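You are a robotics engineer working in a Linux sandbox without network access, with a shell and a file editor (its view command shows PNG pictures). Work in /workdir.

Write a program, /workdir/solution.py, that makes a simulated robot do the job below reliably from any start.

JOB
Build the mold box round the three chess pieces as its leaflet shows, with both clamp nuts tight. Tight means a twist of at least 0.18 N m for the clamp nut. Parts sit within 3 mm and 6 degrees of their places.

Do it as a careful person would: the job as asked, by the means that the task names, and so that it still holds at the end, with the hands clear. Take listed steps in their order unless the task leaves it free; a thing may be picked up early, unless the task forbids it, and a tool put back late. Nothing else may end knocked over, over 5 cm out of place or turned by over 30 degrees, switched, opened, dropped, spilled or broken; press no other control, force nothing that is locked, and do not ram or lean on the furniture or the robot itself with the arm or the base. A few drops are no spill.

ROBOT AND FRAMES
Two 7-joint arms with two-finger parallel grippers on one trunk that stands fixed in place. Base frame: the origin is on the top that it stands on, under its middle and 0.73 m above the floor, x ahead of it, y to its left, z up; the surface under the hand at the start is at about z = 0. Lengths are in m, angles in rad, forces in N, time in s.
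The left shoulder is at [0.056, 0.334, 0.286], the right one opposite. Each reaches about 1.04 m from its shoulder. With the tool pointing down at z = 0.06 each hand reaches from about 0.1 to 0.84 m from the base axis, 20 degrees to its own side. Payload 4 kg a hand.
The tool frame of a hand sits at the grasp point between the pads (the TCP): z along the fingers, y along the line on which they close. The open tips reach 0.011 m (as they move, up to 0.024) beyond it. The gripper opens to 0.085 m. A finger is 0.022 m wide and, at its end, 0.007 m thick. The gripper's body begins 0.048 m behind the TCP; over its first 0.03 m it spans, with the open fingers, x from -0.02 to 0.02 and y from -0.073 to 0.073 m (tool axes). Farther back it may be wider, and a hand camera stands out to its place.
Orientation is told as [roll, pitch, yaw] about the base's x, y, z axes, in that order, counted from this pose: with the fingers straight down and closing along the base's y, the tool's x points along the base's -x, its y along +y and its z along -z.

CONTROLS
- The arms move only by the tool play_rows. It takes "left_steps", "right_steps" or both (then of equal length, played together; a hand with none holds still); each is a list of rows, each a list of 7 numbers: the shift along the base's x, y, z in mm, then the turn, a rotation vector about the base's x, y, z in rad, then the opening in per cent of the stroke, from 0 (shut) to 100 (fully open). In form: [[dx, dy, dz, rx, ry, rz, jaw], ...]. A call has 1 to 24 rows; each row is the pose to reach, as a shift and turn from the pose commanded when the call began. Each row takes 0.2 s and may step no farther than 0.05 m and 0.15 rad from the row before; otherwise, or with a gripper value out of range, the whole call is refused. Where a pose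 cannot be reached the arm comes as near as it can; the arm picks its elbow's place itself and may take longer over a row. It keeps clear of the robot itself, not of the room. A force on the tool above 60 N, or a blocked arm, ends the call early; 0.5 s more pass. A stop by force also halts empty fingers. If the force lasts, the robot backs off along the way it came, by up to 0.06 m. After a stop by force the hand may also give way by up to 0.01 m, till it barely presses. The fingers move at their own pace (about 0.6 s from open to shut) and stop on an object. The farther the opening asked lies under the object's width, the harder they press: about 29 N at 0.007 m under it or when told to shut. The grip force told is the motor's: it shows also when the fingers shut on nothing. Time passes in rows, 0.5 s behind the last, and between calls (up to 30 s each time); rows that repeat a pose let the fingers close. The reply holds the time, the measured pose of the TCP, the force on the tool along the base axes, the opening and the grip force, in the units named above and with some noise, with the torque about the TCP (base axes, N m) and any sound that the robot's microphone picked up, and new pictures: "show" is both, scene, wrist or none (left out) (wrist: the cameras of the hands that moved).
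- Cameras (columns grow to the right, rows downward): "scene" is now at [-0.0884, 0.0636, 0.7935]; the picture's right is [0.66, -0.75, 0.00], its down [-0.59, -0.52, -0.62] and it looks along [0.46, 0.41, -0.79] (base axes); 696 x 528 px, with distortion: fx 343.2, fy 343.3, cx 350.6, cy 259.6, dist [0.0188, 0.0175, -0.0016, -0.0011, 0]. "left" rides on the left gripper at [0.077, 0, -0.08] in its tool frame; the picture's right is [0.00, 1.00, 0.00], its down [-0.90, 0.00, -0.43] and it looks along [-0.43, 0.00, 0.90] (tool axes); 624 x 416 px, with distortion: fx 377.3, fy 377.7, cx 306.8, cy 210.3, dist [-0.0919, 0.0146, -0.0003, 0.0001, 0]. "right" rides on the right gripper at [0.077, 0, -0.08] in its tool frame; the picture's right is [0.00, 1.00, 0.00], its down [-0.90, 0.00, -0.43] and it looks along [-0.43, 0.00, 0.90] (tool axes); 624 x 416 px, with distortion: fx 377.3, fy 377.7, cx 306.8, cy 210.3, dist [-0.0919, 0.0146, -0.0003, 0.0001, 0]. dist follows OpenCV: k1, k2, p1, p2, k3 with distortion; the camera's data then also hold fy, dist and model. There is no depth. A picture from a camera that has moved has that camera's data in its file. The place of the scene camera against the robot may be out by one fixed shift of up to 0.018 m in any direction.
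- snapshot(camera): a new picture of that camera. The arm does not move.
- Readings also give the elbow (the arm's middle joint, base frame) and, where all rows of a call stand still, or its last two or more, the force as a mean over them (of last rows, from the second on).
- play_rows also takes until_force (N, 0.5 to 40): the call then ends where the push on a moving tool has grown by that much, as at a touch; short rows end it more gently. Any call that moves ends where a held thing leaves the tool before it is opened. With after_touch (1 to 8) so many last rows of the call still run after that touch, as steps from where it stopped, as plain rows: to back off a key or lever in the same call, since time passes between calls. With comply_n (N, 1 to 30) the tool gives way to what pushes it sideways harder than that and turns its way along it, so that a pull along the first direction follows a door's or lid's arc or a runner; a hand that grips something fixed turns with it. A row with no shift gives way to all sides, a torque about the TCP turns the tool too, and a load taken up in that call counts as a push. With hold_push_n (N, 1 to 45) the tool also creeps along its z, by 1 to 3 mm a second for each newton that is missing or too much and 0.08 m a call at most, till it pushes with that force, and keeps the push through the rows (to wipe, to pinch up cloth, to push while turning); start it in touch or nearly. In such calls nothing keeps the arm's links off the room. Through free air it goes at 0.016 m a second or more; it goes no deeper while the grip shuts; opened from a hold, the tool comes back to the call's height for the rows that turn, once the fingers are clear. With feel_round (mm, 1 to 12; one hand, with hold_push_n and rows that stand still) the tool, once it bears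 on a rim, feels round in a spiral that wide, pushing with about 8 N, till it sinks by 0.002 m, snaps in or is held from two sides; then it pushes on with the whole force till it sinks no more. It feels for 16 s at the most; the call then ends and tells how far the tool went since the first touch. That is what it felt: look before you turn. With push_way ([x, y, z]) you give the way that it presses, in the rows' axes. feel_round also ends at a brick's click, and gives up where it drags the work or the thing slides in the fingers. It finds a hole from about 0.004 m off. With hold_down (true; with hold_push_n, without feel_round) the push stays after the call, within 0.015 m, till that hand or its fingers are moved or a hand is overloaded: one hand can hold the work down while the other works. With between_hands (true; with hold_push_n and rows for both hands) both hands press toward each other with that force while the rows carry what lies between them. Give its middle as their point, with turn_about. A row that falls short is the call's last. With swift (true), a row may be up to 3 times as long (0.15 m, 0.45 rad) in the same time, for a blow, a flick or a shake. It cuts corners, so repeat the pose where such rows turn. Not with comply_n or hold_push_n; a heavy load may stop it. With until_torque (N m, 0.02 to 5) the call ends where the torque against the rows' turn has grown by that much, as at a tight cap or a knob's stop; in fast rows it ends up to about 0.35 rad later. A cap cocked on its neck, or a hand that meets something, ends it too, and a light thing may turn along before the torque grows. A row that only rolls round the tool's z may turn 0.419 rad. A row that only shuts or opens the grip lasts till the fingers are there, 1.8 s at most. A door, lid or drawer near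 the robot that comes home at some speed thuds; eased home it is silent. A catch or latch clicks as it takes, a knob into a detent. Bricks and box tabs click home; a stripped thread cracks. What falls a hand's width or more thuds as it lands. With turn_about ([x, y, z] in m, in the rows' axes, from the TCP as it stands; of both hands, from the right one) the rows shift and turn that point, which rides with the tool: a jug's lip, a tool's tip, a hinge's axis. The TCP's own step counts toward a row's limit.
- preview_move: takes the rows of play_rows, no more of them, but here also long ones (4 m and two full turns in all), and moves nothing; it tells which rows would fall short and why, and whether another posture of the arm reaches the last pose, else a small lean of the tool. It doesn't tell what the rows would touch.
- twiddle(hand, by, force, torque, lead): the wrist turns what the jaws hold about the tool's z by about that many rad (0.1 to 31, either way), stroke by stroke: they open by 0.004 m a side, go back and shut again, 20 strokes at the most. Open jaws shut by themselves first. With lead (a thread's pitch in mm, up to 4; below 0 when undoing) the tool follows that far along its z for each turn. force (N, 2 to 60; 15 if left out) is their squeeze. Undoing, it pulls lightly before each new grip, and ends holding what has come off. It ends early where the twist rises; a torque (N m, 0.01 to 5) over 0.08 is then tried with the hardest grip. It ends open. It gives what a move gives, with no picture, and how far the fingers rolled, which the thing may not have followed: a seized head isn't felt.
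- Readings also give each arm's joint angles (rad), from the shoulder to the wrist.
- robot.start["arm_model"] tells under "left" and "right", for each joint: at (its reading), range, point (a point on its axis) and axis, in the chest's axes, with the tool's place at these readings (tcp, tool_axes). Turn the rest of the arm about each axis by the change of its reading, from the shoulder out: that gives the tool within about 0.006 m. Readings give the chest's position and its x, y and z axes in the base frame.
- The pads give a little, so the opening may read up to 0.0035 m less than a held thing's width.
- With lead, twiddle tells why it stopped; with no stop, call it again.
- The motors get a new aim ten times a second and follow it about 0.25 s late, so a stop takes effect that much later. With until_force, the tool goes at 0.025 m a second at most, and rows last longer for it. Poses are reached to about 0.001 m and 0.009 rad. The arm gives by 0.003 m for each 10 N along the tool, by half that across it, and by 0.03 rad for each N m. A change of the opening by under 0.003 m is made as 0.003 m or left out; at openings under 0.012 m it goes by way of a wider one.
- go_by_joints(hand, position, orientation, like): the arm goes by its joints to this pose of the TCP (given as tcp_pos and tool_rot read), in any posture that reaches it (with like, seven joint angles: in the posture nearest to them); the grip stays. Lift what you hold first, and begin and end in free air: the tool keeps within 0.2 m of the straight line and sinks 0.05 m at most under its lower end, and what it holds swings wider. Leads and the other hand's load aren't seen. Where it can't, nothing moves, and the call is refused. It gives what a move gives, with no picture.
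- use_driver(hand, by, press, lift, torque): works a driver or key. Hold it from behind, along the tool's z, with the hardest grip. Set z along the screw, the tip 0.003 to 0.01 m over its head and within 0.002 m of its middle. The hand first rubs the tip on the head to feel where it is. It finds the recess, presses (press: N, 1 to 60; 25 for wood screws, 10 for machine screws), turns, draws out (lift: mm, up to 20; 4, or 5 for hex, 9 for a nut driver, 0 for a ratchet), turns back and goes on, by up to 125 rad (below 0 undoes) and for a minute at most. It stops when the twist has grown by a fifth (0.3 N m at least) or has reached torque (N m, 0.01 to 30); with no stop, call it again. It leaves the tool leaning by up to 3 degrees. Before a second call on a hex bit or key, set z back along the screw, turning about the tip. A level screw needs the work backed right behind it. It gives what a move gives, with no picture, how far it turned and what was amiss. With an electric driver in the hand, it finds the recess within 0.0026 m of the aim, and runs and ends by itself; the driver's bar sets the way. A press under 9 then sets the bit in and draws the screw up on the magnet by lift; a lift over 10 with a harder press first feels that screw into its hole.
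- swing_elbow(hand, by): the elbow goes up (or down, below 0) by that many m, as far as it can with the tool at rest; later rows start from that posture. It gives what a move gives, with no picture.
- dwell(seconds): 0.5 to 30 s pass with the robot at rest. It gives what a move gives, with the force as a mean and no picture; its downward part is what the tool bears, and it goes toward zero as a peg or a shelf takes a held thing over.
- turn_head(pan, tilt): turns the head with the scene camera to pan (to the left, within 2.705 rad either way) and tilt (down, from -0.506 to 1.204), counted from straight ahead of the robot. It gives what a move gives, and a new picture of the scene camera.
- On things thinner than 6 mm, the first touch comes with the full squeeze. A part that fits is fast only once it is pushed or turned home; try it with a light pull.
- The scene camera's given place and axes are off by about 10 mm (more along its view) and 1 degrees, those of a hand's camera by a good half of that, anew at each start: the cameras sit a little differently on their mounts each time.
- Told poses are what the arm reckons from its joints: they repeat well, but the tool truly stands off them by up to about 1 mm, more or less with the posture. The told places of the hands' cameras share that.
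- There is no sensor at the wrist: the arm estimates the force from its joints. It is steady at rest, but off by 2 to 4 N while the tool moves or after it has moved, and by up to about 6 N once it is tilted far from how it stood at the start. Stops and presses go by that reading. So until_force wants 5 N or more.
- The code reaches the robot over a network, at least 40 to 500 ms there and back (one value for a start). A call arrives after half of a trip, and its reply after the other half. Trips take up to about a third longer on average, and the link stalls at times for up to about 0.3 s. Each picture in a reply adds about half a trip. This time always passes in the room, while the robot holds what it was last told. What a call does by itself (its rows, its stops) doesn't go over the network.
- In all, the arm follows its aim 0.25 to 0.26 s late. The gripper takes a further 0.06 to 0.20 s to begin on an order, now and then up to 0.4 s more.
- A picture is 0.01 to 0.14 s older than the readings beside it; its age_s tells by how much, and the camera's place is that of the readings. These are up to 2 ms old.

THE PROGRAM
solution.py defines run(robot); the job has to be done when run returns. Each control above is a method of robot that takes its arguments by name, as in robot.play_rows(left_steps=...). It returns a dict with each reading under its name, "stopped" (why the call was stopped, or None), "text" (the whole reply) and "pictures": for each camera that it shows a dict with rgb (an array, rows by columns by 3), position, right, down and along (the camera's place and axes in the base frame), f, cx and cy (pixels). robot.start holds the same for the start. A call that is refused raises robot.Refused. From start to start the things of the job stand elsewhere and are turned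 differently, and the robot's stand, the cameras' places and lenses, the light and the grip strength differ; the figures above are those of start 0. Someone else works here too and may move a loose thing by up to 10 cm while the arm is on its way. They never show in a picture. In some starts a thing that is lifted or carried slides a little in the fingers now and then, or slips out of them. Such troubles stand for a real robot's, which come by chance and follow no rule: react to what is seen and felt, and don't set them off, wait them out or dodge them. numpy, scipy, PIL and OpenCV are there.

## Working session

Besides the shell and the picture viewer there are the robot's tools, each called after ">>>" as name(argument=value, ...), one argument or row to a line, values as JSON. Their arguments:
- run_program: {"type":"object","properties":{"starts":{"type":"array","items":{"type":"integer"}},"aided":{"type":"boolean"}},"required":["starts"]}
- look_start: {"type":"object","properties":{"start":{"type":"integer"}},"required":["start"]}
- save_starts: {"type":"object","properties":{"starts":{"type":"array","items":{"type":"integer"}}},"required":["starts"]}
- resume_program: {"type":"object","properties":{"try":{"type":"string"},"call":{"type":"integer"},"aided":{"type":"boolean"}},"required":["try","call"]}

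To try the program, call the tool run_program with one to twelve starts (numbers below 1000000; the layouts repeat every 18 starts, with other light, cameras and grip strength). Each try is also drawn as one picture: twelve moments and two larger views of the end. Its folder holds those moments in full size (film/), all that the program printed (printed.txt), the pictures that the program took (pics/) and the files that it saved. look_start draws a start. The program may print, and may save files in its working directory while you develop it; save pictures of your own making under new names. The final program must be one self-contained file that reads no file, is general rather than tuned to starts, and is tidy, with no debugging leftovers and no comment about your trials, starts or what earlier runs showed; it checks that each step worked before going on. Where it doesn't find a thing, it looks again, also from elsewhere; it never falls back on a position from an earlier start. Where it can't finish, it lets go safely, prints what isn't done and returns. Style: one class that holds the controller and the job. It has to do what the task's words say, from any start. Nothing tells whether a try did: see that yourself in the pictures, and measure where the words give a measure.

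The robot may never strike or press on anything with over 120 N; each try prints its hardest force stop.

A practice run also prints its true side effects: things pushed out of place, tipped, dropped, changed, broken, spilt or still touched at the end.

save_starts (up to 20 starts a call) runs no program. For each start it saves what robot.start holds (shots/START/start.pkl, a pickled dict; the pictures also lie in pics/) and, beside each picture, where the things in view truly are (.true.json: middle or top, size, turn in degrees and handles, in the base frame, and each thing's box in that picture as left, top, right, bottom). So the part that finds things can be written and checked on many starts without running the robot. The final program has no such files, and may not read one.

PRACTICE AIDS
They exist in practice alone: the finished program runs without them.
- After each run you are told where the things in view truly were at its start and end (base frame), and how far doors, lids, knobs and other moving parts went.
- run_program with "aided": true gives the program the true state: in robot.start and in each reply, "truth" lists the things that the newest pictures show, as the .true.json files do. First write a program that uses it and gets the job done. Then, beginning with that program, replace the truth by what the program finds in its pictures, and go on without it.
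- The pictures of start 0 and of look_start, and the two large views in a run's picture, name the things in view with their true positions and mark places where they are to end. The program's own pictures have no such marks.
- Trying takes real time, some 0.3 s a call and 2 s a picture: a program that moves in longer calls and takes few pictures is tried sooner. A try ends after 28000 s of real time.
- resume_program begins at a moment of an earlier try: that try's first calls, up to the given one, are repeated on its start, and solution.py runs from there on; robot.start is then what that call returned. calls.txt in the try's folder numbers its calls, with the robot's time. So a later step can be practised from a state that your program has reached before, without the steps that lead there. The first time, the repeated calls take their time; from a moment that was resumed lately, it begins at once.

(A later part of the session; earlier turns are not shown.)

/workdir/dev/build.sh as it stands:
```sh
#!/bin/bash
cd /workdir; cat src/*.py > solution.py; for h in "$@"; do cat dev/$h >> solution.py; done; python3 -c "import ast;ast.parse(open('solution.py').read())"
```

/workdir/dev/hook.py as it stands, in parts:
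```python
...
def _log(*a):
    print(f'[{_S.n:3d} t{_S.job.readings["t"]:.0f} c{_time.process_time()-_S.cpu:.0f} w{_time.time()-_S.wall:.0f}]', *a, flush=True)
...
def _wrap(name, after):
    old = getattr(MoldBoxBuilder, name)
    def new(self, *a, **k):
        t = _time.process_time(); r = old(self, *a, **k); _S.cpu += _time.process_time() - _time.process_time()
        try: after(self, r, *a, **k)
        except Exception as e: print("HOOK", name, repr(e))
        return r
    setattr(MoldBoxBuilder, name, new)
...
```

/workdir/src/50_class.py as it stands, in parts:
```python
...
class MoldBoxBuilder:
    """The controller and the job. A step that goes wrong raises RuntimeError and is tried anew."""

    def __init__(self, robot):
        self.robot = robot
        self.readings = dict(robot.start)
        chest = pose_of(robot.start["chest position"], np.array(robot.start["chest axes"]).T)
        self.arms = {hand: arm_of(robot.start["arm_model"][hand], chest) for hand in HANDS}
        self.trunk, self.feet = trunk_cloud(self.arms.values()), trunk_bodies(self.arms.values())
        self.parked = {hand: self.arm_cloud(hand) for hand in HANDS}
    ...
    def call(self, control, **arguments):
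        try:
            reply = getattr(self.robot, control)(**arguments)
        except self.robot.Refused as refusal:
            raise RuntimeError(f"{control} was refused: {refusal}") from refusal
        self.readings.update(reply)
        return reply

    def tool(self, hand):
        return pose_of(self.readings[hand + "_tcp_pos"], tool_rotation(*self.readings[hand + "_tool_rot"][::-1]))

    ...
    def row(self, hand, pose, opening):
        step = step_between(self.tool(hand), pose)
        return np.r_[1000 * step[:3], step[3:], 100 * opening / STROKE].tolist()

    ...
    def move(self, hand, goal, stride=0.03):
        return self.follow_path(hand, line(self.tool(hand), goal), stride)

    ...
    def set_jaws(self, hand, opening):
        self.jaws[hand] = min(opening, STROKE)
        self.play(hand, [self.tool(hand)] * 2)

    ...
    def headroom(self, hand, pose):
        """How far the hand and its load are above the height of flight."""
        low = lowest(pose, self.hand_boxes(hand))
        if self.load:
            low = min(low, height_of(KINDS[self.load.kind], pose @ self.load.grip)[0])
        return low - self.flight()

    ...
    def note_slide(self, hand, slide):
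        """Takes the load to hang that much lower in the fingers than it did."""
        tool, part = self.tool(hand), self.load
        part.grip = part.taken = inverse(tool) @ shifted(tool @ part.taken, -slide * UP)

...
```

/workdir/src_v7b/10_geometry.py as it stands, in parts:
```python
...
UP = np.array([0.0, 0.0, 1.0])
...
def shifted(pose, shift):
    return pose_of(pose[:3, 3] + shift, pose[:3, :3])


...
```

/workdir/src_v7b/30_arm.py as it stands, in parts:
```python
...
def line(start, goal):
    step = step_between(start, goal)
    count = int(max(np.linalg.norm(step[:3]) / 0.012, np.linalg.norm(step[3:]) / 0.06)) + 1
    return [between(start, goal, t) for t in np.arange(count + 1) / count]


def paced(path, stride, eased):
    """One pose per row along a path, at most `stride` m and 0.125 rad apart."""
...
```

```bash
cd /workdir; cat > dev/x_wall.py <<'E'

# practice: an unnoticed slide of a short wall, and a wall that falls during the lift
_W = SimpleNamespace(rng=None, picks=0, slide=0)
def _plan_w(self):
    if _W.rng is None:
        _W.rng = np.random.default_rng(int(self.robot.start["pictures"]["scene"]["f"] * 1e4) + 5)
        _W.drop_at = set(_W.rng.choice(4, _W.rng.choice([1, 1, 2]), replace=False) + 1); _W.slide_left = 1
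        _log("drops at wall picks", _W.drop_at)
_rr = MoldBoxBuilder.reach_round
def _reach_high(self, hand, part, grasp):
    _rr(self, hand, part, grasp); _W.slide = 0
    if "wall" in part.kind and not part.astray:
        _plan_w(self); _W.picks += 1
        if _W.picks not in _W.drop_at and _W.slide_left and (part.kind == "short wall" or _W.rng.random() < 0.3):
            _W.slide_left = _W.rng.random() < 0.5; _W.slide = _W.rng.uniform(0.003, 0.009); _log("SLIDE", part.kind, round(_W.slide, 4))
            self.move(hand, shifted(self.tool(hand), UP * _W.slide))
MoldBoxBuilder.reach_round = _reach_high
_rise = MoldBoxBuilder.rise
def _rise_or_drop(self, hand):
    picking = __import__("sys")._getframe(1).f_code.co_name == "pick" and "wall" in self.load.kind
    if picking and _W.slide:
        self.note_slide(hand, -_W.slide); _W.slide = 0
    elif picking and _W.picks in _W.drop_at:
        _W.drop_at.discard(_W.picks)
        short = -self.headroom(hand, self.tool(hand)); poses = paced(line(self.tool(hand), shifted(self.tool(hand), UP * short)), 0.015, True)
        k = min(_W.rng.choice([3, 4, 4, 5, 7]), len(poses) - 1); poses = poses[:k + 1] + [poses[k]] * 2
        self.call("play_rows", **{hand + "_steps": [self.row(hand, p, 0 if i < k else self.load.width + 0.006) for i, p in enumerate(poses)]})
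        self.set_jaws(hand, 0); _log("DROPPED", self.load.kind, k, self.tool(hand)[2, 3].round(3))
        return
    _rise(self, hand)
MoldBoxBuilder.rise = _rise_or_drop
_wrap("note_slide", lambda s, r, h, d: _log("  NOTE_SLIDE", round(d, 4)))
STEPS = STEPS[:-1]
MoldBoxBuilder.clamp = lambda self: setattr(self, "clamped", True)
E
grep -n "^STEPS" src/*.py; dev/build.sh hook.py x_wall.py && echo built
```

```text
src/20_models.py:165:STEPS = (CHESS_PIECES, ("post",), ("short wall", "long wall"), ("frame",), ("nut",))
built
```

>>> run_program(
  starts=[151,143,126,127,129,130,131,132,135,136,139,141],
  aided=true,
)

```text
start 151: the program ran to its end; ended at 705 s after 326 calls; force stops 0; side effects: none; picture: runs/039_start151/film.png
truly, at the start (base frame, m): mold base middle [0.378, 0.015, 0.049], turned -100.0 degrees; resin rook middle [0.155, -0.151, 0.025], turned 108.0 degrees; resin bishop middle [0.418, -0.313, 0.028], turned 27.0 degrees; resin pawn middle [0.356, -0.145, 0.022], turned 154.0 degrees; corner post middle [0.305, -0.14, 0.035], turned -131.0 degrees; corner post middle [0.195, -0.235, 0.035], turned -8.0 degrees; corner post middle [0.218, -0.114, 0.035], turned 91.0 degrees; corner post middle [0.282, -0.24, 0.035], turned 35.0 degrees; long wall middle [0.375, 0.325, 0.035], turned 0.0 degrees; long wall middle [0.375, 0.245, 0.035], turned 0.0 degrees; short wall middle [0.375, 0.285, 0.035], turned 0.0 degrees; short wall middle [0.375, 0.205, 0.035], turned 0.0 degrees; top frame middle [0.23, 0.03, 0.016], turned -90.0 degrees; clamp nut middle [0.106, -0.015, 0.007], turned -118.0 degrees; clamp nut middle [0.235, 0.293, 0.007], turned 151.0 degrees; leaflet middle [0.593, 0.002, 0.133], turned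 -88.0 degrees
truly, at the end (base frame, m): mold base middle [0.378, 0.015, 0.049], turned -100.0 degrees; resin rook middle [0.385, 0.053, 0.036], turned 113.0 degrees; resin bishop middle [0.378, 0.014, 0.039], turned 108.0 degrees; resin pawn middle [0.371, -0.023, 0.033], turned 113.0 degrees; corner post middle [0.331, -0.046, 0.043], turned -10.0 degrees; corner post middle [0.355, 0.088, 0.043], turned -99.0 degrees; corner post middle [0.402, -0.059, 0.043], turned 80.0 degrees; corner post middle [0.425, 0.076, 0.043], turned 171.0 degrees; long wall middle [0.343, 0.021, 0.047], turned -100.0 degrees; long wall middle [0.414, 0.008, 0.047], turned -99.0 degrees; short wall middle [0.39, 0.082, 0.047], turned -10.0 degrees; short wall middle [0.367, -0.052, 0.047], turned -10.0 degrees; top frame middle [0.378, 0.014, 0.082], turned -100.0 degrees; clamp nut middle [0.106, -0.015, 0.007], turned -118.0 degrees; clamp nut middle [0.235, 0.293, 0.007], turned 151.0 degrees; small thumb nut middle [0.278, -0.63, 0.084], turned -90.0 degrees
                                                                                                                                                                                                                                                                                                                                                                                                                                                                                                                                                                                                                                                                                                                                                                                                                                                                                                                                                                                                                                                                                                                                                                                                                                                                                                                                                                                   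                                                                                                                                                                                                                                                                                                                                                                                                                                                                                                                                                                                                                                                                                                                                                                                                                                                                                                                                                                                                                                                                                                                                                                                                             end

start 143: the program ran to its end; ended at 1067 s after 464 calls; force stops 0; side effects: none; picture: runs/039_start143/film.png
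truly, at the start (base frame, m): mold base middle [0.387, 0.096, 0.049], turned -85.0 degrees; resin rook middle [0.636, -0.073, 0.025], turned -149.0 degrees; resin bishop middle [0.386, -0.108, 0.028], turned -60.0 degrees; resin pawn middle [0.238, -0.059, 0.022], turned 149.0 degrees; corner post middle [0.448, -0.145, 0.035], turned -175.0 degrees; corner post middle [0.316, -0.116, 0.035], turned 77.0 degrees; corner post middle [0.107, -0.025, 0.035], turned 144.0 degrees; corner post middle [0.596, -0.205, 0.035], turned 50.0 degrees; long wall middle [0.375, 0.425, 0.035], turned 0.0 degrees; long wall middle [0.375, 0.345, 0.035], turned 0.0 degrees; short wall middle [0.375, 0.385, 0.035], turned 0.0 degrees; short wall middle [0.375, 0.305, 0.035], turned 0.0 degrees; top frame middle [0.24, 0.11, 0.016], turned -90.0 degrees; clamp nut middle [0.078, 0.121, 0.007], turned -84.0 degrees; clamp nut middle [0.202, 0.437, 0.007], turned -3.0 degrees; leaflet middle [0.596, 0.192, 0.133], turned -92.0 degrees
truly, at the end (base frame, m): mold base middle [0.387, 0.096, 0.049], turned -85.0 degrees; resin rook middle [0.384, 0.134, 0.036], turned -145.0 degrees; resin bishop middle [0.387, 0.094, 0.039], turned -115.0 degrees; resin pawn middle [0.391, 0.056, 0.033], turned 126.0 degrees; corner post middle [0.357, 0.025, 0.043], turned 5.0 degrees; corner post middle [0.346, 0.16, 0.043], turned -84.0 degrees; corner post middle [0.417, 0.167, 0.043], turned -174.0 degrees; corner post middle [0.43, 0.031, 0.043], turned 95.0 degrees; long wall middle [0.424, 0.099, 0.047], turned -85.0 degrees; long wall middle [0.352, 0.093, 0.047], turned -85.0 degrees; short wall middle [0.393, 0.028, 0.047], turned 5.0 degrees; short wall middle [0.381, 0.164, 0.047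], turned 5.0 degrees; top frame middle [0.387, 0.096, 0.082], turned -85.0 degrees; clamp nut middle [0.078, 0.121, 0.007], turned -84.0 degrees; clamp nut middle [0.202, 0.437, 0.007], turned -3.0 degrees; small thumb nut middle [0.278, -0.53, 0.084], turned -90.0 degrees
                                                                                                                                                                                                                                                                                                                                                                                                                                                                                                                                                                                                                                                                                                                                                                                                                                                                                                                                                                                                                                                                                                                                                                                                                                                                                                                                                                                                                                                                                                                                                                                                                                                                                                                                                                                                                                                                                                                                                                                                                                                                                                                                                                                                             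                                                                                                                                                                                                                                                                                                                                                                                   end

start 126: the program ran to its end; ended at 855 s after 377 calls; force stops 0; side effects: none; picture: runs/039_start126/film.png
truly, at the start (base frame, m): mold base middle [0.365, 0.438, 0.049], turned -92.0 degrees; resin rook middle [0.317, 0.217, 0.025], turned -173.0 degrees; resin bishop middle [0.204, 0.129, 0.028], turned -50.0 degrees; resin pawn middle [0.454, 0.291, 0.022], turned -94.0 degrees; corner post middle [0.211, 0.559, 0.035], turned 72.0 degrees; corner post middle [0.118, 0.194, 0.035], turned -22.0 degrees; corner post middle [0.568, 0.151, 0.035], turned -161.0 degrees; corner post middle [0.343, 0.267, 0.035], turned 174.0 degrees; long wall middle [0.375, 0.725, 0.035], turned 0.0 degrees; long wall middle [0.375, 0.645, 0.035], turned 0.0 degrees; short wall middle [0.375, 0.685, 0.035], turned 0.0 degrees; short wall middle [0.375, 0.605, 0.035], turned 0.0 degrees; top frame middle [0.224, 0.354, 0.016], turned -85.0 degrees; clamp nut middle [0.348, 0.78, 0.007], turned 126.0 degrees; clamp nut middle [0.137, 0.569, 0.007], turned 85.0 degrees; small thumb nut middle [0.321, -0.202, 0.084], turned -90.0 degrees
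truly, at the end (base frame, m): mold base middle [0.365, 0.438, 0.049], turned -92.0 degrees; resin rook middle [0.367, 0.476, 0.036], turned -145.0 degrees; resin bishop middle [0.365, 0.436, 0.039], turned 98.0 degrees; resin pawn middle [0.364, 0.399, 0.033], turned -65.0 degrees; corner post middle [0.404, 0.505, 0.043], turned 178.0 degrees; corner post middle [0.326, 0.371, 0.043], turned -2.0 degrees; corner post middle [0.331, 0.507, 0.043], turned -92.0 degrees; corner post middle [0.399, 0.368, 0.043], turned 88.0 degrees; long wall middle [0.402, 0.436, 0.047], turned -92.0 degrees; long wall middle [0.329, 0.439, 0.047], turned -92.0 degrees; short wall middle [0.368, 0.506, 0.047], turned -2.0 degrees; short wall middle [0.362, 0.37, 0.047], turned -3.0 degrees; top frame middle [0.365, 0.438, 0.082], turned -92.0 degrees; clamp nut middle [0.137, 0.569, 0.007], turned 85.0 degrees; white insert carton middle [0.005, -0.715, 0.01], turned 4.0 degrees; brown flat box left front ear middle [0.171, -0.688, 0.002], turned to -0.0 degrees (shut 90.0, open 0.0)
truly, parts that move: brown flat box left front ear turns from 90 (shut) to 0 (open) degrees: -0 at the start, -0 to -0 on the way, -0 at the end
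                                                                                                                                                                                                                                                                                                                                                                                                                                                                                                                                                                                                                                                                                                                                                                                                                                                                                                                                                                                                                                                                                                                                                                                                                                                                                                                                                                                                                                                                                                                                                                                                                                                                                                                                                                                                                                                                                                                                                                                                                                                                                                                                                                                                                                                                                                                                                                                                                                                                                                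                                                                                                end

start 127: the program ran to its end; ended at 1468 s after 626 calls; force stops 0; side effects: none; picture: runs/039_start127/film.png
truly, at the start (base frame, m): mold base middle [0.37, 0.43, 0.049], turned -90.0 degrees; resin rook middle [0.275, 0.191, 0.025], turned -145.0 degrees; resin bishop middle [0.268, 0.287, 0.028], turned 178.0 degrees; resin pawn middle [0.582, 0.168, 0.022], turned 27.0 degrees; corner post middle [0.101, 0.225, 0.035], turned 89.0 degrees; corner post middle [0.22, 0.238, 0.035], turned -94.0 degrees; corner post middle [0.411, 0.182, 0.035], turned 76.0 degrees; corner post middle [0.454, 0.501, 0.035], turned -99.0 degrees; long wall middle [0.375, 0.725, 0.035], turned 0.0 degrees; long wall middle [0.375, 0.645, 0.035], turned 0.0 degrees; short wall middle [0.375, 0.685, 0.035], turned 0.0 degrees; short wall middle [0.375, 0.605, 0.035], turned 0.0 degrees; top frame middle [0.232, 0.446, 0.016], turned -90.0 degrees; clamp nut middle [0.146, 0.541, 0.007], turned -25.0 degrees; clamp nut middle [0.144, 0.358, 0.007], turned -180.0 degrees; small thumb nut middle [0.321, -0.202, 0.084], turned -90.0 degrees
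truly, at the end (base frame, m): mold base middle [0.371, 0.429, 0.049], turned -90.0 degrees; resin rook middle [0.371, 0.468, 0.036], turned -57.0 degrees; resin bishop middle [0.371, 0.428, 0.039], turned -91.0 degrees; resin pawn middle [0.371, 0.389, 0.033], turned 4.0 degrees; corner post middle [0.334, 0.509, 0.042], turned -93.0 degrees; corner post middle [0.334, 0.349, 0.042], turned 0.0 degrees; corner post middle [0.407, 0.345, 0.042], turned 90.0 degrees; corner post middle [0.407, 0.511, 0.042], turned -177.0 degrees; long wall middle [0.375, 0.725, 0.035], turned 0.0 degrees; long wall middle [0.374, 0.645, 0.035], turned 0.0 degrees; short wall middle [0.37, 0.51, 0.043], turned 92.0 degrees; short wall middle [0.37, 0.347, 0.043], turned -4.0 degrees; top frame middle [0.232, 0.446, 0.016], turned -90.0 degrees; clamp nut middle [0.146, 0.541, 0.007], turned -25.0 degrees; clamp nut middle [0.144, 0.358, 0.007], turned -180.0 degrees; white insert carton middle [0.005, -0.715, 0.01], turned 4.0 degrees
                                                                                                                                                                                                                                                                                                                                                                                                                                                                                                                                                                                                                                                                                                                                                                                                                                                                                                                                                                                                                                                                                                                                                                                                                                                                                                                                                                                                                   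                                                                                                                                                                                                                                                                                                                                                                                                                                                                                                                                                                                                                                                                                                                                                                                                                                                                                                                                                                                                                                                                                                                                                                             end

start 129: the program ran to its end; ended at 411 s after 165 calls; force stops 0; side effects: none; picture: runs/039_start129/film.png
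truly, at the start (base frame, m): mold base middle [0.32, 0.48, 0.049], turned -90.0 degrees; resin rook middle [0.391, 0.312, 0.025], turned -74.0 degrees; resin bishop middle [0.304, 0.273, 0.028], turned 173.0 degrees; resin pawn middle [0.413, 0.442, 0.022], turned 102.0 degrees; corner post middle [0.149, 0.317, 0.035], turned 170.0 degrees; corner post middle [0.216, 0.278, 0.035], turned -18.0 degrees; corner post middle [0.379, 0.2, 0.035], turned 121.0 degrees; corner post middle [0.209, 0.21, 0.035], turned -155.0 degrees; long wall middle [0.325, 0.775, 0.035], turned 0.0 degrees; long wall middle [0.325, 0.695, 0.035], turned 0.0 degrees; short wall middle [0.325, 0.735, 0.035], turned 0.0 degrees; short wall middle [0.325, 0.655, 0.035], turned 0.0 degrees; top frame middle [0.18, 0.48, 0.016], turned -90.0 degrees; clamp nut middle [0.075, 0.684, 0.007], turned -97.0 degrees; clamp nut middle [0.126, 0.689, 0.007], turned -17.0 degrees; small thumb nut middle [0.271, -0.152, 0.084], turned -90.0 degrees
truly, at the end (base frame, m): mold base middle [0.32, 0.48, 0.049], turned -90.0 degrees; resin rook middle [0.172, 0.754, 0.025], turned -63.0 degrees; resin bishop middle [0.304, 0.273, 0.028], turned 173.0 degrees; resin pawn middle [0.413, 0.442, 0.022], turned 102.0 degrees; corner post middle [0.149, 0.317, 0.035], turned 170.0 degrees; corner post middle [0.216, 0.278, 0.035], turned -18.0 degrees; corner post middle [0.379, 0.2, 0.035], turned 121.0 degrees; corner post middle [0.209, 0.21, 0.035], turned -155.0 degrees; long wall middle [0.325, 0.775, 0.035], turned 0.0 degrees; long wall middle [0.325, 0.695, 0.035], turned 0.0 degrees; short wall middle [0.325, 0.735, 0.035], turned 0.0 degrees; short wall middle [0.325, 0.655, 0.035], turned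 0.0 degrees; top frame middle [0.18, 0.48, 0.016], turned -90.0 degrees; clamp nut middle [0.075, 0.684, 0.007], turned -97.0 degrees; clamp nut middle [0.126, 0.689, 0.007], turned -17.0 degrees; brown flat box left front ear middle [0.121, -0.638, 0.002], turned to -0.0 degrees (shut 90.0, open 0.0)
truly, parts that move: brown flat box left front ear turns from 90 (shut) to 0 (open) degrees: -0 at the start, -0 to -0 on the way, -0 at the end
                                                                                                                                                                                                                                                                                                                                                                                                                                                                                                                                                                                                                                                                                                                                                                                                                                                                                                                                                                                                                                                                                                                                                                                                                                                                                                                                                                                                                                                                                                                                                                                                                                                                                                                                                                                                                                                                                                                                                                                                                            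                                                                                                                                                                                                                                                                                                                                                                                                                                                                                                                                                                    end

start 130: the program ran to its end; ended at 1192 s after 492 calls; force stops 0; side effects: none; picture: runs/039_start130/film.png
truly, at the start (base frame, m): mold base middle [0.322, 0.574, 0.049], turned -78.0 degrees; resin rook middle [0.274, 0.333, 0.025], turned -89.0 degrees; resin bishop middle [0.42, 0.373, 0.028], turned -156.0 degrees; resin pawn middle [0.413, 0.275, 0.022], turned -173.0 degrees; corner post middle [0.129, 0.435, 0.035], turned 177.0 degrees; corner post middle [0.188, 0.348, 0.035], turned 1.0 degrees; corner post middle [0.349, 0.331, 0.035], turned 101.0 degrees; corner post middle [0.357, 0.399, 0.035], turned 46.0 degrees; long wall middle [0.325, 0.875, 0.035], turned 0.0 degrees; long wall middle [0.325, 0.795, 0.035], turned 0.0 degrees; short wall middle [0.325, 0.835, 0.035], turned 0.0 degrees; short wall middle [0.325, 0.755, 0.035], turned 0.0 degrees; top frame middle [0.18, 0.58, 0.016], turned -90.0 degrees; clamp nut middle [0.138, 0.822, 0.007], turned -147.0 degrees; clamp nut middle [0.091, 0.598, 0.007], turned 137.0 degrees; small thumb nut middle [0.271, -0.052, 0.084], turned -90.0 degrees
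truly, at the end (base frame, m): mold base middle [0.322, 0.574, 0.049], turned -78.0 degrees; resin rook middle [0.314, 0.613, 0.036], turned -106.0 degrees; resin bishop middle [0.323, 0.572, 0.039], turned -54.0 degrees; resin pawn middle [0.331, 0.536, 0.033], turned -70.0 degrees; corner post middle [0.301, 0.499, 0.043], turned 12.0 degrees; corner post middle [0.272, 0.633, 0.043], turned -78.0 degrees; corner post middle [0.372, 0.515, 0.043], turned 102.0 degrees; corner post middle [0.344, 0.648, 0.043], turned -168.0 degrees; long wall middle [0.286, 0.567, 0.047], turned -78.0 degrees; long wall middle [0.358, 0.582, 0.047], turned -78.0 degrees; short wall middle [0.309, 0.64, 0.047], turned 12.0 degrees; short wall middle [0.336, 0.507, 0.047], turned 12.0 degrees; top frame middle [0.323, 0.574, 0.082], turned -78.0 degrees; clamp nut middle [0.138, 0.822, 0.007], turned -147.0 degrees; clamp nut middle [0.091, 0.598, 0.007], turned 137.0 degrees; brown flat box inner wall middle [0.063, -0.65, 0.002], turned to -0.0 degrees (shut 90.0, open 0.0)
truly, parts that move: brown flat box inner wall turns from 90 (shut) to 0 (open) degrees: -0 at the start, -0 to -0 on the way, -0 at the end
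                                                                                                                                                                                                                                                                                                                                                                                                                                                                                                                                                                                                                                                                                                                                                                                                                                                                                                                                                                                                                                                                                                                                                                                                                                                                                                                                                                                                                                                                                                                                                                                                                                                                                                                                                                                                                                                                                                                                                                                                                                                                                                                                                                                                                                                                                                                                                                                                                                                                                                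                                                                                                end

start 131: the program ran to its end; ended at 918 s after 392 calls; force stops 0; side effects: none; picture: runs/039_start131/film.png
truly, at the start (base frame, m): mold base middle [0.373, 0.052, 0.049], turned -105.0 degrees; resin rook middle [0.437, -0.29, 0.025], turned 94.0 degrees; resin bishop middle [0.359, -0.188, 0.028], turned -122.0 degrees; resin pawn middle [0.232, -0.243, 0.022], turned -52.0 degrees; corner post middle [0.279, -0.209, 0.035], turned -24.0 degrees; corner post middle [0.259, -0.105, 0.035], turned 97.0 degrees; corner post middle [0.49, -0.201, 0.035], turned -134.0 degrees; corner post middle [0.251, -0.147, 0.035], turned 60.0 degrees; long wall middle [0.375, 0.325, 0.035], turned 0.0 degrees; long wall middle [0.375, 0.245, 0.035], turned 0.0 degrees; short wall middle [0.375, 0.285, 0.035], turned 0.0 degrees; short wall middle [0.375, 0.205, 0.035], turned 0.0 degrees; top frame middle [0.184, 0.054, 0.016], turned -97.0 degrees; clamp nut middle [0.213, 0.243, 0.007], turned 29.0 degrees; clamp nut middle [0.185, 0.326, 0.007], turned 1.0 degrees; leaflet middle [0.582, 0.063, 0.133], turned -94.0 degrees
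truly, at the end (base frame, m): mold base middle [0.373, 0.052, 0.049], turned -105.0 degrees; resin rook middle [0.383, 0.09, 0.036], turned 95.0 degrees; resin bishop middle [0.373, 0.051, 0.039], turned -47.0 degrees; resin pawn middle [0.363, 0.014, 0.033], turned -7.0 degrees; corner post middle [0.321, -0.005, 0.043], turned -15.0 degrees; corner post middle [0.391, -0.023, 0.043], turned 75.0 degrees; corner post middle [0.356, 0.127, 0.043], turned -106.0 degrees; corner post middle [0.426, 0.109, 0.043], turned 165.0 degrees; long wall middle [0.338, 0.06, 0.047], turned -105.0 degrees; long wall middle [0.409, 0.043, 0.047], turned -105.0 degrees; short wall middle [0.391, 0.118, 0.047], turned -14.0 degrees; short wall middle [0.356, -0.014, 0.047], turned -14.0 degrees; top frame middle [0.374, 0.052, 0.082], turned -105.0 degrees; clamp nut middle [0.213, 0.243, 0.007], turned 29.0 degrees; clamp nut middle [0.185, 0.326, 0.007], turned 1.0 degrees; small thumb nut middle [0.278, -0.63, 0.084], turned -90.0 degrees
                                                                                                                                                                                                                                                                                                                                                                                                                                                                                                                                                                                                                                                                                                                                                                                                                                                                                                                                                                                                                                                                                                                                                                                                                                                                                                                                                                                                         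                                                                                                                                                                                                                                                                                                                                                                                                                                                                                                                                                                                                                                                                                                                                                                                                                                                                                                                                                                                                                                                                                                                                                                                       end

start 132: the program ran to its end; ended at 870 s after 411 calls; force stops 0; side effects: none; picture: runs/039_start132/film.png
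truly, at the start (base frame, m): mold base middle [0.357, 0.089, 0.049], turned -89.0 degrees; resin rook middle [0.429, -0.234, 0.025], turned 100.0 degrees; resin bishop middle [0.356, -0.09, 0.028], turned 82.0 degrees; resin pawn middle [0.214, -0.032, 0.022], turned -136.0 degrees; corner post middle [0.272, -0.063, 0.035], turned 61.0 degrees; corner post middle [0.242, -0.129, 0.035], turned -116.0 degrees; corner post middle [0.449, 0.264, 0.035], turned -106.0 degrees; corner post middle [0.33, -0.148, 0.035], turned 115.0 degrees; long wall middle [0.375, 0.425, 0.035], turned 0.0 degrees; long wall middle [0.375, 0.345, 0.035], turned 0.0 degrees; short wall middle [0.375, 0.385, 0.035], turned 0.0 degrees; short wall middle [0.375, 0.305, 0.035], turned 0.0 degrees; top frame middle [0.225, 0.13, 0.016], turned -93.0 degrees; clamp nut middle [0.124, 0.238, 0.007], turned -155.0 degrees; leaflet middle [0.592, 0.098, 0.133], turned -87.0 degrees
truly, at the end (base frame, m): mold base middle [0.357, 0.089, 0.049], turned -88.0 degrees; resin rook middle [0.357, 0.129, 0.036], turned 87.0 degrees; resin bishop middle [0.357, 0.087, 0.039], turned 114.0 degrees; resin pawn middle [0.359, 0.05, 0.033], turned -149.0 degrees; corner post middle [0.323, 0.02, 0.043], turned 1.0 degrees; corner post middle [0.392, 0.159, 0.043], turned -88.0 degrees; corner post middle [0.319, 0.157, 0.043], turned -88.0 degrees; corner post middle [0.396, 0.022, 0.043], turned 92.0 degrees; long wall middle [0.394, 0.091, 0.047], turned -88.0 degrees; long wall middle [0.322, 0.089, 0.047], turned -88.0 degrees; short wall middle [0.355, 0.157, 0.047], turned 2.0 degrees; short wall middle [0.36, 0.021, 0.047], turned 2.0 degrees; top frame middle [0.358, 0.089, 0.082], turned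 -88.0 degrees; clamp nut middle [0.124, 0.238, 0.007], turned -155.0 degrees; small thumb nut middle [0.278, -0.53, 0.084], turned -90.0 degrees; small thumb nut middle [0.321, -0.558, 0.084], turned -90.0 degrees
                                                                                                                                                                                                                                                                                                                                                                                                                                                                                                                                                                                                                                                                                                                                                                                                                                                                                                                                                                                                                                                                                                                                                                                                                                                                                                                                                                                                                                                                                                                                                                                                                                                                                                                                                                                                                                                                                                                                                                                                                                                                                                                                                                                                                                                                         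                                                                                                                                                                                                                                                                                                                       end

start 135: the program ran to its end; ended at 1021 s after 422 calls; force stops 0; side effects: none; picture: runs/039_start135/film.png
truly, at the start (base frame, m): mold base middle [0.358, 0.035, 0.049], turned -84.0 degrees; resin rook middle [0.46, -0.304, 0.025], turned 4.0 degrees; resin bishop middle [0.393, -0.304, 0.028], turned -145.0 degrees; resin pawn middle [0.144, -0.258, 0.022], turned -151.0 degrees; corner post middle [0.456, 0.0, 0.035], turned -162.0 degrees; corner post middle [0.454, -0.114, 0.035], turned 26.0 degrees; corner post middle [0.099, -0.005, 0.035], turned -63.0 degrees; corner post middle [0.278, -0.186, 0.035], turned -22.0 degrees; long wall middle [0.375, 0.325, 0.035], turned 0.0 degrees; long wall middle [0.375, 0.245, 0.035], turned 0.0 degrees; short wall middle [0.375, 0.285, 0.035], turned 0.0 degrees; short wall middle [0.375, 0.205, 0.035], turned 0.0 degrees; top frame middle [0.23, 0.03, 0.016], turned -90.0 degrees; clamp nut middle [0.326, 0.378, 0.007], turned 133.0 degrees; clamp nut middle [0.236, 0.178, 0.007], turned 16.0 degrees; leaflet middle [0.596, 0.028, 0.133], turned -92.0 degrees
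truly, at the end (base frame, m): mold base middle [0.358, 0.035, 0.049], turned -84.0 degrees; resin rook middle [0.354, 0.074, 0.036], turned -20.0 degrees; resin bishop middle [0.359, 0.033, 0.039], turned -59.0 degrees; resin pawn middle [0.362, -0.004, 0.033], turned -115.0 degrees; corner post middle [0.401, -0.029, 0.043], turned 95.0 degrees; corner post middle [0.387, 0.106, 0.043], turned -174.0 degrees; corner post middle [0.315, 0.099, 0.043], turned -84.0 degrees; corner post middle [0.33, -0.037, 0.043], turned 6.0 degrees; long wall middle [0.323, 0.03, 0.047], turned -84.0 degrees; long wall middle [0.394, 0.038, 0.047], turned -84.0 degrees; short wall middle [0.351, 0.102, 0.047], turned 6.0 degrees; short wall middle [0.365, -0.033, 0.047], turned 6.0 degrees; top frame middle [0.358, 0.034, 0.082], turned -84.0 degrees; clamp nut middle [0.326, 0.378, 0.007], turned 133.0 degrees; clamp nut middle [0.236, 0.178, 0.007], turned 16.0 degrees; small thumb nut middle [0.278, -0.63, 0.084], turned -90.0 degrees
                                                                                                                                                                                                                                                                                                                                                                                                                                                                                                                                                                                                                                                                                                                                                                                                                                                                                                                                                                                                                                                                                                                                                                                                                                                                                                                                                                                                             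                                                                                                                                                                                                                                                                                                                                                                                                                                                                                                                                                                                                                                                                                                                                                                                                                                                                                                                                                                                                                                                                                                                                                                                   end

start 136: the program ran to its end; ended at 706 s after 330 calls; force stops 0; side effects: none; picture: runs/039_start136/film.png
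truly, at the start (base frame, m): mold base middle [0.408, 0.05, 0.049], turned -92.0 degrees; resin rook middle [0.309, -0.201, 0.025], turned 29.0 degrees; resin bishop middle [0.387, -0.153, 0.028], turned -168.0 degrees; resin pawn middle [0.144, -0.204, 0.022], turned 149.0 degrees; corner post middle [0.24, -0.288, 0.035], turned 50.0 degrees; corner post middle [0.465, -0.171, 0.035], turned 170.0 degrees; corner post middle [0.113, -0.13, 0.035], turned 167.0 degrees; corner post middle [0.109, -0.05, 0.035], turned -135.0 degrees; long wall middle [0.375, 0.325, 0.035], turned 0.0 degrees; long wall middle [0.375, 0.245, 0.035], turned 0.0 degrees; short wall middle [0.375, 0.285, 0.035], turned 0.0 degrees; short wall middle [0.375, 0.205, 0.035], turned 0.0 degrees; top frame middle [0.259, 0.011, 0.016], turned -87.0 degrees; clamp nut middle [0.133, 0.196, 0.007], turned 38.0 degrees; clamp nut middle [0.129, 0.112, 0.007], turned -2.0 degrees; leaflet middle [0.591, -0.038, 0.133], turned -89.0 degrees
truly, at the end (base frame, m): mold base middle [0.408, 0.05, 0.049], turned -92.0 degrees; resin rook middle [0.41, 0.09, 0.036], turned 100.0 degrees; resin bishop middle [0.409, 0.049, 0.039], turned -110.0 degrees; resin pawn middle [0.407, 0.012, 0.033], turned 177.0 degrees; corner post middle [0.37, -0.016, 0.043], turned -4.0 degrees; corner post middle [0.447, 0.116, 0.043], turned 178.0 degrees; corner post middle [0.442, -0.02, 0.043], turned 88.0 degrees; corner post middle [0.375, 0.12, 0.043], turned -92.0 degrees; long wall middle [0.373, 0.052, 0.047], turned -92.0 degrees; long wall middle [0.445, 0.048, 0.047], turned -92.0 degrees; short wall middle [0.411, 0.118, 0.047], turned -3.0 degrees; short wall middle [0.406, -0.019, 0.047],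 turned -2.0 degrees; top frame middle [0.409, 0.05, 0.082], turned -92.0 degrees; clamp nut middle [0.133, 0.196, 0.007], turned 38.0 degrees; clamp nut middle [0.129, 0.112, 0.007], turned -2.0 degrees; small thumb nut middle [0.278, -0.63, 0.084], turned -90.0 degrees
                                                                                                                                                                                                                                                                                                                                                                                                                                                                                                                                                                                                                                                                                                                                                                                                                                                                                                                                                                                                                                                                                                                                                                                                                                                                                                                                                                                                                                                                                                                                                                                                                                                                                                                                                                                                                                                                                                                                                                                                                                                                                                                                                                                                                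                                                                                                                                                                                                                                                                                                                                                                                end

start 139: the program ran to its end; ended at 1019 s after 392 calls; force stops 0; side effects: none; picture: runs/039_start139/film.png
truly, at the start (base frame, m): mold base middle [0.317, 0.357, 0.049], turned -83.0 degrees; resin rook middle [0.279, 0.147, 0.025], turned 0.0 degrees; resin bishop middle [0.216, 0.122, 0.028], turned -22.0 degrees; resin pawn middle [0.227, 0.062, 0.022], turned -154.0 degrees; corner post middle [0.127, 0.131, 0.035], turned -110.0 degrees; corner post middle [0.342, 0.16, 0.035], turned -158.0 degrees; corner post middle [0.045, 0.243, 0.035], turned -178.0 degrees; long wall middle [0.325, 0.675, 0.035], turned 0.0 degrees; long wall middle [0.325, 0.595, 0.035], turned 0.0 degrees; short wall middle [0.325, 0.635, 0.035], turned 0.0 degrees; short wall middle [0.325, 0.555, 0.035], turned 0.0 degrees; top frame middle [0.18, 0.38, 0.016], turned -90.0 degrees; clamp nut middle [0.183, 0.57, 0.007], turned 106.0 degrees; clamp nut middle [0.174, 0.707, 0.007], turned 125.0 degrees; small thumb nut middle [0.271, -0.252, 0.084], turned -90.0 degrees; cracked grey wheel middle [0.21, -0.13, 0.005], turned -90.0 degrees
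truly, at the end (base frame, m): mold base middle [0.317, 0.357, 0.049], turned -82.0 degrees; resin rook middle [0.311, 0.396, 0.036], turned 99.0 degrees; resin bishop middle [0.317, 0.356, 0.039], turned -44.0 degrees; resin pawn middle [0.322, 0.319, 0.033], turned 109.0 degrees; corner post middle [0.344, 0.429, 0.043], turned -173.0 degrees; corner post middle [0.29, 0.285, 0.043], turned 7.0 degrees; corner post middle [0.362, 0.294, 0.043], turned 97.0 degrees; corner post middle [0.272, 0.42, 0.043], turned -83.0 degrees; long wall middle [0.353, 0.362, 0.047], turned -82.0 degrees; long wall middle [0.281, 0.352, 0.047], turned -82.0 degrees; short wall middle [0.327, 0.29, 0.047], turned 7.0 degrees; short wall middle [0.308, 0.425, 0.047], turned 8.0 degrees; top frame middle [0.317, 0.357, 0.082], turned 98.0 degrees; clamp nut middle [0.183, 0.57, 0.007], turned 106.0 degrees; brown flat box left front ear middle [0.12, -0.738, 0.002], turned to -0.0 degrees (shut 90.0, open 0.0)
truly, parts that move: brown flat box left front ear turns from 90 (shut) to 0 (open) degrees: -0 at the start, -0 to -0 on the way, -0 at the end
                                                                                                                                                                                                                                                                                                                                                                                                                                                                                                                                                                                                                                                                                                                                                                                                                                                                                                                                                                                                                                                                                                                                                                                                                                                                                         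                                                                                                                                                                                                                                                                                                                                                                                                                                                                                                                                                                                                                                                                                                                                                                                                                                                                                                                                                                                                                                                                                                                                                                                                                                                                                                       end

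start 141: the program ran to its end; ended at 958 s after 420 calls; force stops 0; side effects: none; picture: runs/039_start141/film.png
truly, at the start (base frame, m): mold base middle [0.43, -0.07, 0.049], turned 180.0 degrees; resin rook middle [0.296, 0.16, 0.025], turned -38.0 degrees; resin bishop middle [0.155, -0.286, 0.028], turned -101.0 degrees; resin pawn middle [0.234, 0.012, 0.022], turned -138.0 degrees; corner post middle [0.531, 0.174, 0.035], turned -96.0 degrees; corner post middle [0.137, -0.025, 0.035], turned 81.0 degrees; corner post middle [0.214, 0.071, 0.035], turned 89.0 degrees; corner post middle [0.218, -0.135, 0.035], turned 86.0 degrees; long wall middle [0.725, -0.075, 0.035], turned -90.0 degrees; long wall middle [0.645, -0.075, 0.035], turned -90.0 degrees; short wall middle [0.685, -0.075, 0.035], turned -90.0 degrees; short wall middle [0.605, -0.075, 0.035], turned -90.0 degrees; top frame middle [0.447, 0.07, 0.016], turned -179.0 degrees; clamp nut middle [0.632, 0.201, 0.007], turned -87.0 degrees; clamp nut middle [0.487, -0.16, 0.007], turned -112.0 degrees; leaflet middle [0.424, -0.295, 0.133], turned 179.0 degrees
truly, at the end (base frame, m): mold base middle [0.43, -0.07, 0.049], turned -180.0 degrees; resin rook middle [0.469, -0.069, 0.036], turned -39.0 degrees; resin bishop middle [0.428, -0.071, 0.039], turned 5.0 degrees; corner post middle [0.498, -0.034, 0.043], turned 180.0 degrees; corner post middle [0.498, -0.106, 0.043], turned 90.0 degrees; long wall middle [0.43, -0.106, 0.047], turned 0.0 degrees; long wall middle [0.431, -0.033, 0.047], turned 0.0 degrees; short wall middle [0.498, -0.071, 0.047], turned -91.0 degrees; top frame middle [0.429, -0.07, 0.082], turned 180.0 degrees; clamp nut middle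 [0.632, 0.201, 0.007], turned -87.0 degrees; clamp nut middle [0.487, -0.16, 0.007], turned -112.0 degrees
                                                                                                                                                                                                                                                                                                                                                                                                                                                                                                                                                                                                                                                                                                                                                                                                                                                                                                                                                                                                                                                                                                                                                                                                                                                                                                                                                                                                                                                                                                                                                                                                                                                                                                                                                                                                                                                                                                                                                                                                                                                                                                                                                                                                                                                                                                                                                                                    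                                                                                                                                                                                                            end
```

```bash
cd /workdir; grep -E "TROUBLE|Traceback|HOOK|SOUND|DROPPED|SLIDE|is not in its|   feel" runs/039_start1*/printed.txt | sed 's/runs.039_start//; s/.printed.txt//; s/ c[0-9]* w[0-9]*//; s/RuntimeError//' | cut -c1-100
```

```text
126:[193 t479] SLIDE short wall 0.0055
126:[195 t482]   NOTE_SLIDE -0.0055
126:[198 t487]   NOTE_SLIDE 0.0055
126:[238 t560] DROPPED long wall 4 0.118
126:[238 t560] TROUBLE ('the long wall slipped out of the fingers')
127:[ 75 t209] TROUBLE ('the rook slipped out of the fingers')
127:[107 t291] TROUBLE ('the rook slipped out of the fingers')
127:[165 t442] TROUBLE ('the rook slipped out of the fingers')
127:[288 t720] TROUBLE ('the post slipped out of the fingers')
127:[370 t921]    SOUND None 0.0, 0.0, 1.0]] | head pan, tilt: [0.869, 1.0] | heard: thud | stopped 
127:[370 t922] TROUBLE ('the post slipped out of the fingers')
127:[411 t1017] DROPPED short wall 5 0.143
127:[411 t1017] TROUBLE ('the short wall slipped out of the fingers')
127:[435 t1068] TROUBLE ('the short wall slipped out of the fingers')
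127:[478 t1152] SLIDE short wall 0.0074
127:[480 t1155]   NOTE_SLIDE -0.0074
127:[481 t1157] TROUBLE ('the short wall slipped out of the fingers')
127:[522 t1238] SLIDE short wall 0.0075
127:[524 t1241]   NOTE_SLIDE -0.0075
127:[527 t1247]   NOTE_SLIDE 0.009
127:[576 t1337]    feel , 0.0, 0.0], [0.0, 1.0, 0.0], [0.0, 0.0, 1.0]] | head pan, tilt: [0.869, 1.0
127:[584 t1359]    feel , 0.0, 0.0], [0.0, 1.0, 0.0], [0.0, 0.0, 1.0]] | head pan, tilt: [0.869, 1.0
127:[596 t1392] TROUBLE ('the mold base was not found')
127:[610 t1423] TROUBLE ('the mold base was not found')
127:[617 t1442] TROUBLE ('the mold base was not found')
127:[624 t1460] TROUBLE ('the mold base was not found')
129:[ 69 t188]    feel t since the first touch: [-0.001, -0.0006, -0.0001] | chest position: [0.0001
129:[ 71 t209] TROUBLE ('the rook slipped out of the fingers')
129:[100 t271] TROUBLE ('the rook slipped out of the fingers')
129:[120 t311] TROUBLE ('the rook slipped out of the fingers')
129:[162 t398] TROUBLE ('the rook slipped out of the fingers')
130:[243 t624] DROPPED short wall 4 0.131
130:[243 t624] TROUBLE ('the short wall slipped out of the fingers')
130:[263 t666] DROPPED short wall 4 0.131
130:[263 t666] TROUBLE ('the short wall slipped out of the fingers')
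130:[292 t726]    feel 0.0, 0.0], [0.0, 1.0, 0.0], [0.0, 0.0, 1.0]] | head pan, tilt: [1.052, 1.002]
130:[308 t772] SLIDE short wall 0.0086
130:[310 t775]   NOTE_SLIDE -0.0086
130:[311 t778] TROUBLE ('the short wall slipped out of the fingers')
130:[328 t821] SLIDE short wall 0.0086
130:[330 t824]   NOTE_SLIDE -0.0086
130:[334 t831]   NOTE_SLIDE 0.0085
130:[353 t880] TROUBLE ('the short wall lies the other way round')
130:[412 t1028] SLIDE short wall 0.008
130:[414 t1031]   NOTE_SLIDE -0.008
130:[417 t1037]   NOTE_SLIDE 0.0115
130:[434 t1072] SLIDE long wall 0.0044
130:[436 t1075]   NOTE_SLIDE -0.0044
131:[218 t522] DROPPED short wall 5 0.143
131:[218 t522] TROUBLE ('the short wall slipped out of the fingers')
131:[269 t653] DROPPED short wall 3 0.119
131:[269 t653] TROUBLE ('the short wall slipped out of the fingers')
131:[306 t735] SLIDE short wall 0.0035
131:[308 t738]   NOTE_SLIDE -0.0035
131:[311 t744]   NOTE_SLIDE 0.0055
131:[327 t776] SLIDE long wall 0.005
131:[329 t780]   NOTE_SLIDE -0.005
132:[115 t274]    SOUND None 0.0, 0.0, 1.0]] | head pan, tilt: [0.251, 1.0] | heard: thud | stopped 
132:[115 t277] TROUBLE ('the post slipped out of the fingers')
132:[169 t375]    SOUND None 0.0, 0.0, 1.0]] | head pan, tilt: [0.251, 1.0] | heard: thud | stopped 
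132:[169 t378] TROUBLE ('the post slipped out of the fingers')
132:[251 t549] SLIDE short wall 0.0071
132:[253 t552]   NOTE_SLIDE -0.0071
132:[257 t559]   NOTE_SLIDE 0.008
132:[276 t592] DROPPED short wall 3 0.119
132:[276 t592] TROUBLE ('the short wall slipped out of the fingers')
132:[318 t677] SLIDE short wall 0.0075
132:[320 t680]   NOTE_SLIDE -0.0075
132:[327 t689]   NOTE_SLIDE 0.0073
135:[ 89 t239] TROUBLE ('the bishop slipped out of the fingers')
135:[223 t545] SLIDE short wall 0.0082
135:[225 t549]   NOTE_SLIDE -0.0082
135:[227 t551]    SOUND None [0.0, 0.0, 1.0]] | head pan, tilt: [0.166, 1.0] | heard: thud | stopped
135:[227 t553] TROUBLE ('the short wall slipped out of the fingers')
135:[299 t744] DROPPED short wall 4 0.13
135:[299 t744] TROUBLE ('the short wall slipped out of the fingers')
135:[318 t787] SLIDE short wall 0.0061
135:[320 t790]   NOTE_SLIDE -0.0061
135:[323 t796]   NOTE_SLIDE 0.007
136:[193 t430] SLIDE short wall 0.0036
136:[195 t433]   NOTE_SLIDE -0.0036
136:[198 t439]   NOTE_SLIDE 0.0035
136:[214 t468] SLIDE short wall 0.0036
136:[216 t470]   NOTE_SLIDE -0.0036
136:[238 t510] DROPPED long wall 3 0.106
136:[238 t510] TROUBLE ('the long wall slipped out of the fingers')
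136:[284 t598] SLIDE long wall 0.0036
136:[286 t602]   NOTE_SLIDE -0.0036
139:[232 t658] SLIDE short wall 0.0089
139:[234 t661]   NOTE_SLIDE -0.0089
139:[237 t668]   NOTE_SLIDE 0.009
139:[256 t703] DROPPED short wall 3 0.117
139:[256 t703] TROUBLE ('the short wall slipped out of the fingers')
141:[182 t404] SLIDE short wall 0.0057
141:[184 t407]   NOTE_SLIDE -0.0057
141:[187 t413]   NOTE_SLIDE 0.0055
141:[207 t461] SLIDE short wall 0.0046
141:[209 t464]   NOTE_SLIDE -0.0046
141:[212 t469]   NOTE_SLIDE 0.0045
141:[231 t504] DROPPED long wall 5 0.131
141:[231 t504] TROUBLE ('the long wall slipped out of the fingers')
141:[314 t697] TROUBLE ('the right hand found no way')
143:[205 t509]    SOUND None 0.0, 0.0, 1.0]] | head pan, tilt: [0.286, 1.0] | heard: thud | stopped 
143:[205 t510] TROUBLE ('the post slipped out of the fingers')
143:[267 t650] DROPPED short wall 7 0.167
143:[267 t650] TROUBLE ('the short wall slipped out of the fingers')
143:[313 t743] DROPPED short wall 5 0.143
143:[313 t743] TROUBLE ('the short wall slipped out of the fingers')
143:[353 t829] SLIDE short wall 0.0053
143:[355 t832]   NOTE_SLIDE -0.0053
143:[358 t839]   NOTE_SLIDE 0.011
151:[203 t459] SLIDE short wall 0.007
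151:[205 t462]   NOTE_SLIDE -0.007
151:[208 t468]   NOTE_SLIDE 0.007
151:[247 t538] DROPPED long wall 4 0.118
151:[247 t538] TROUBLE ('the long wall slipped out of the fingers')
```

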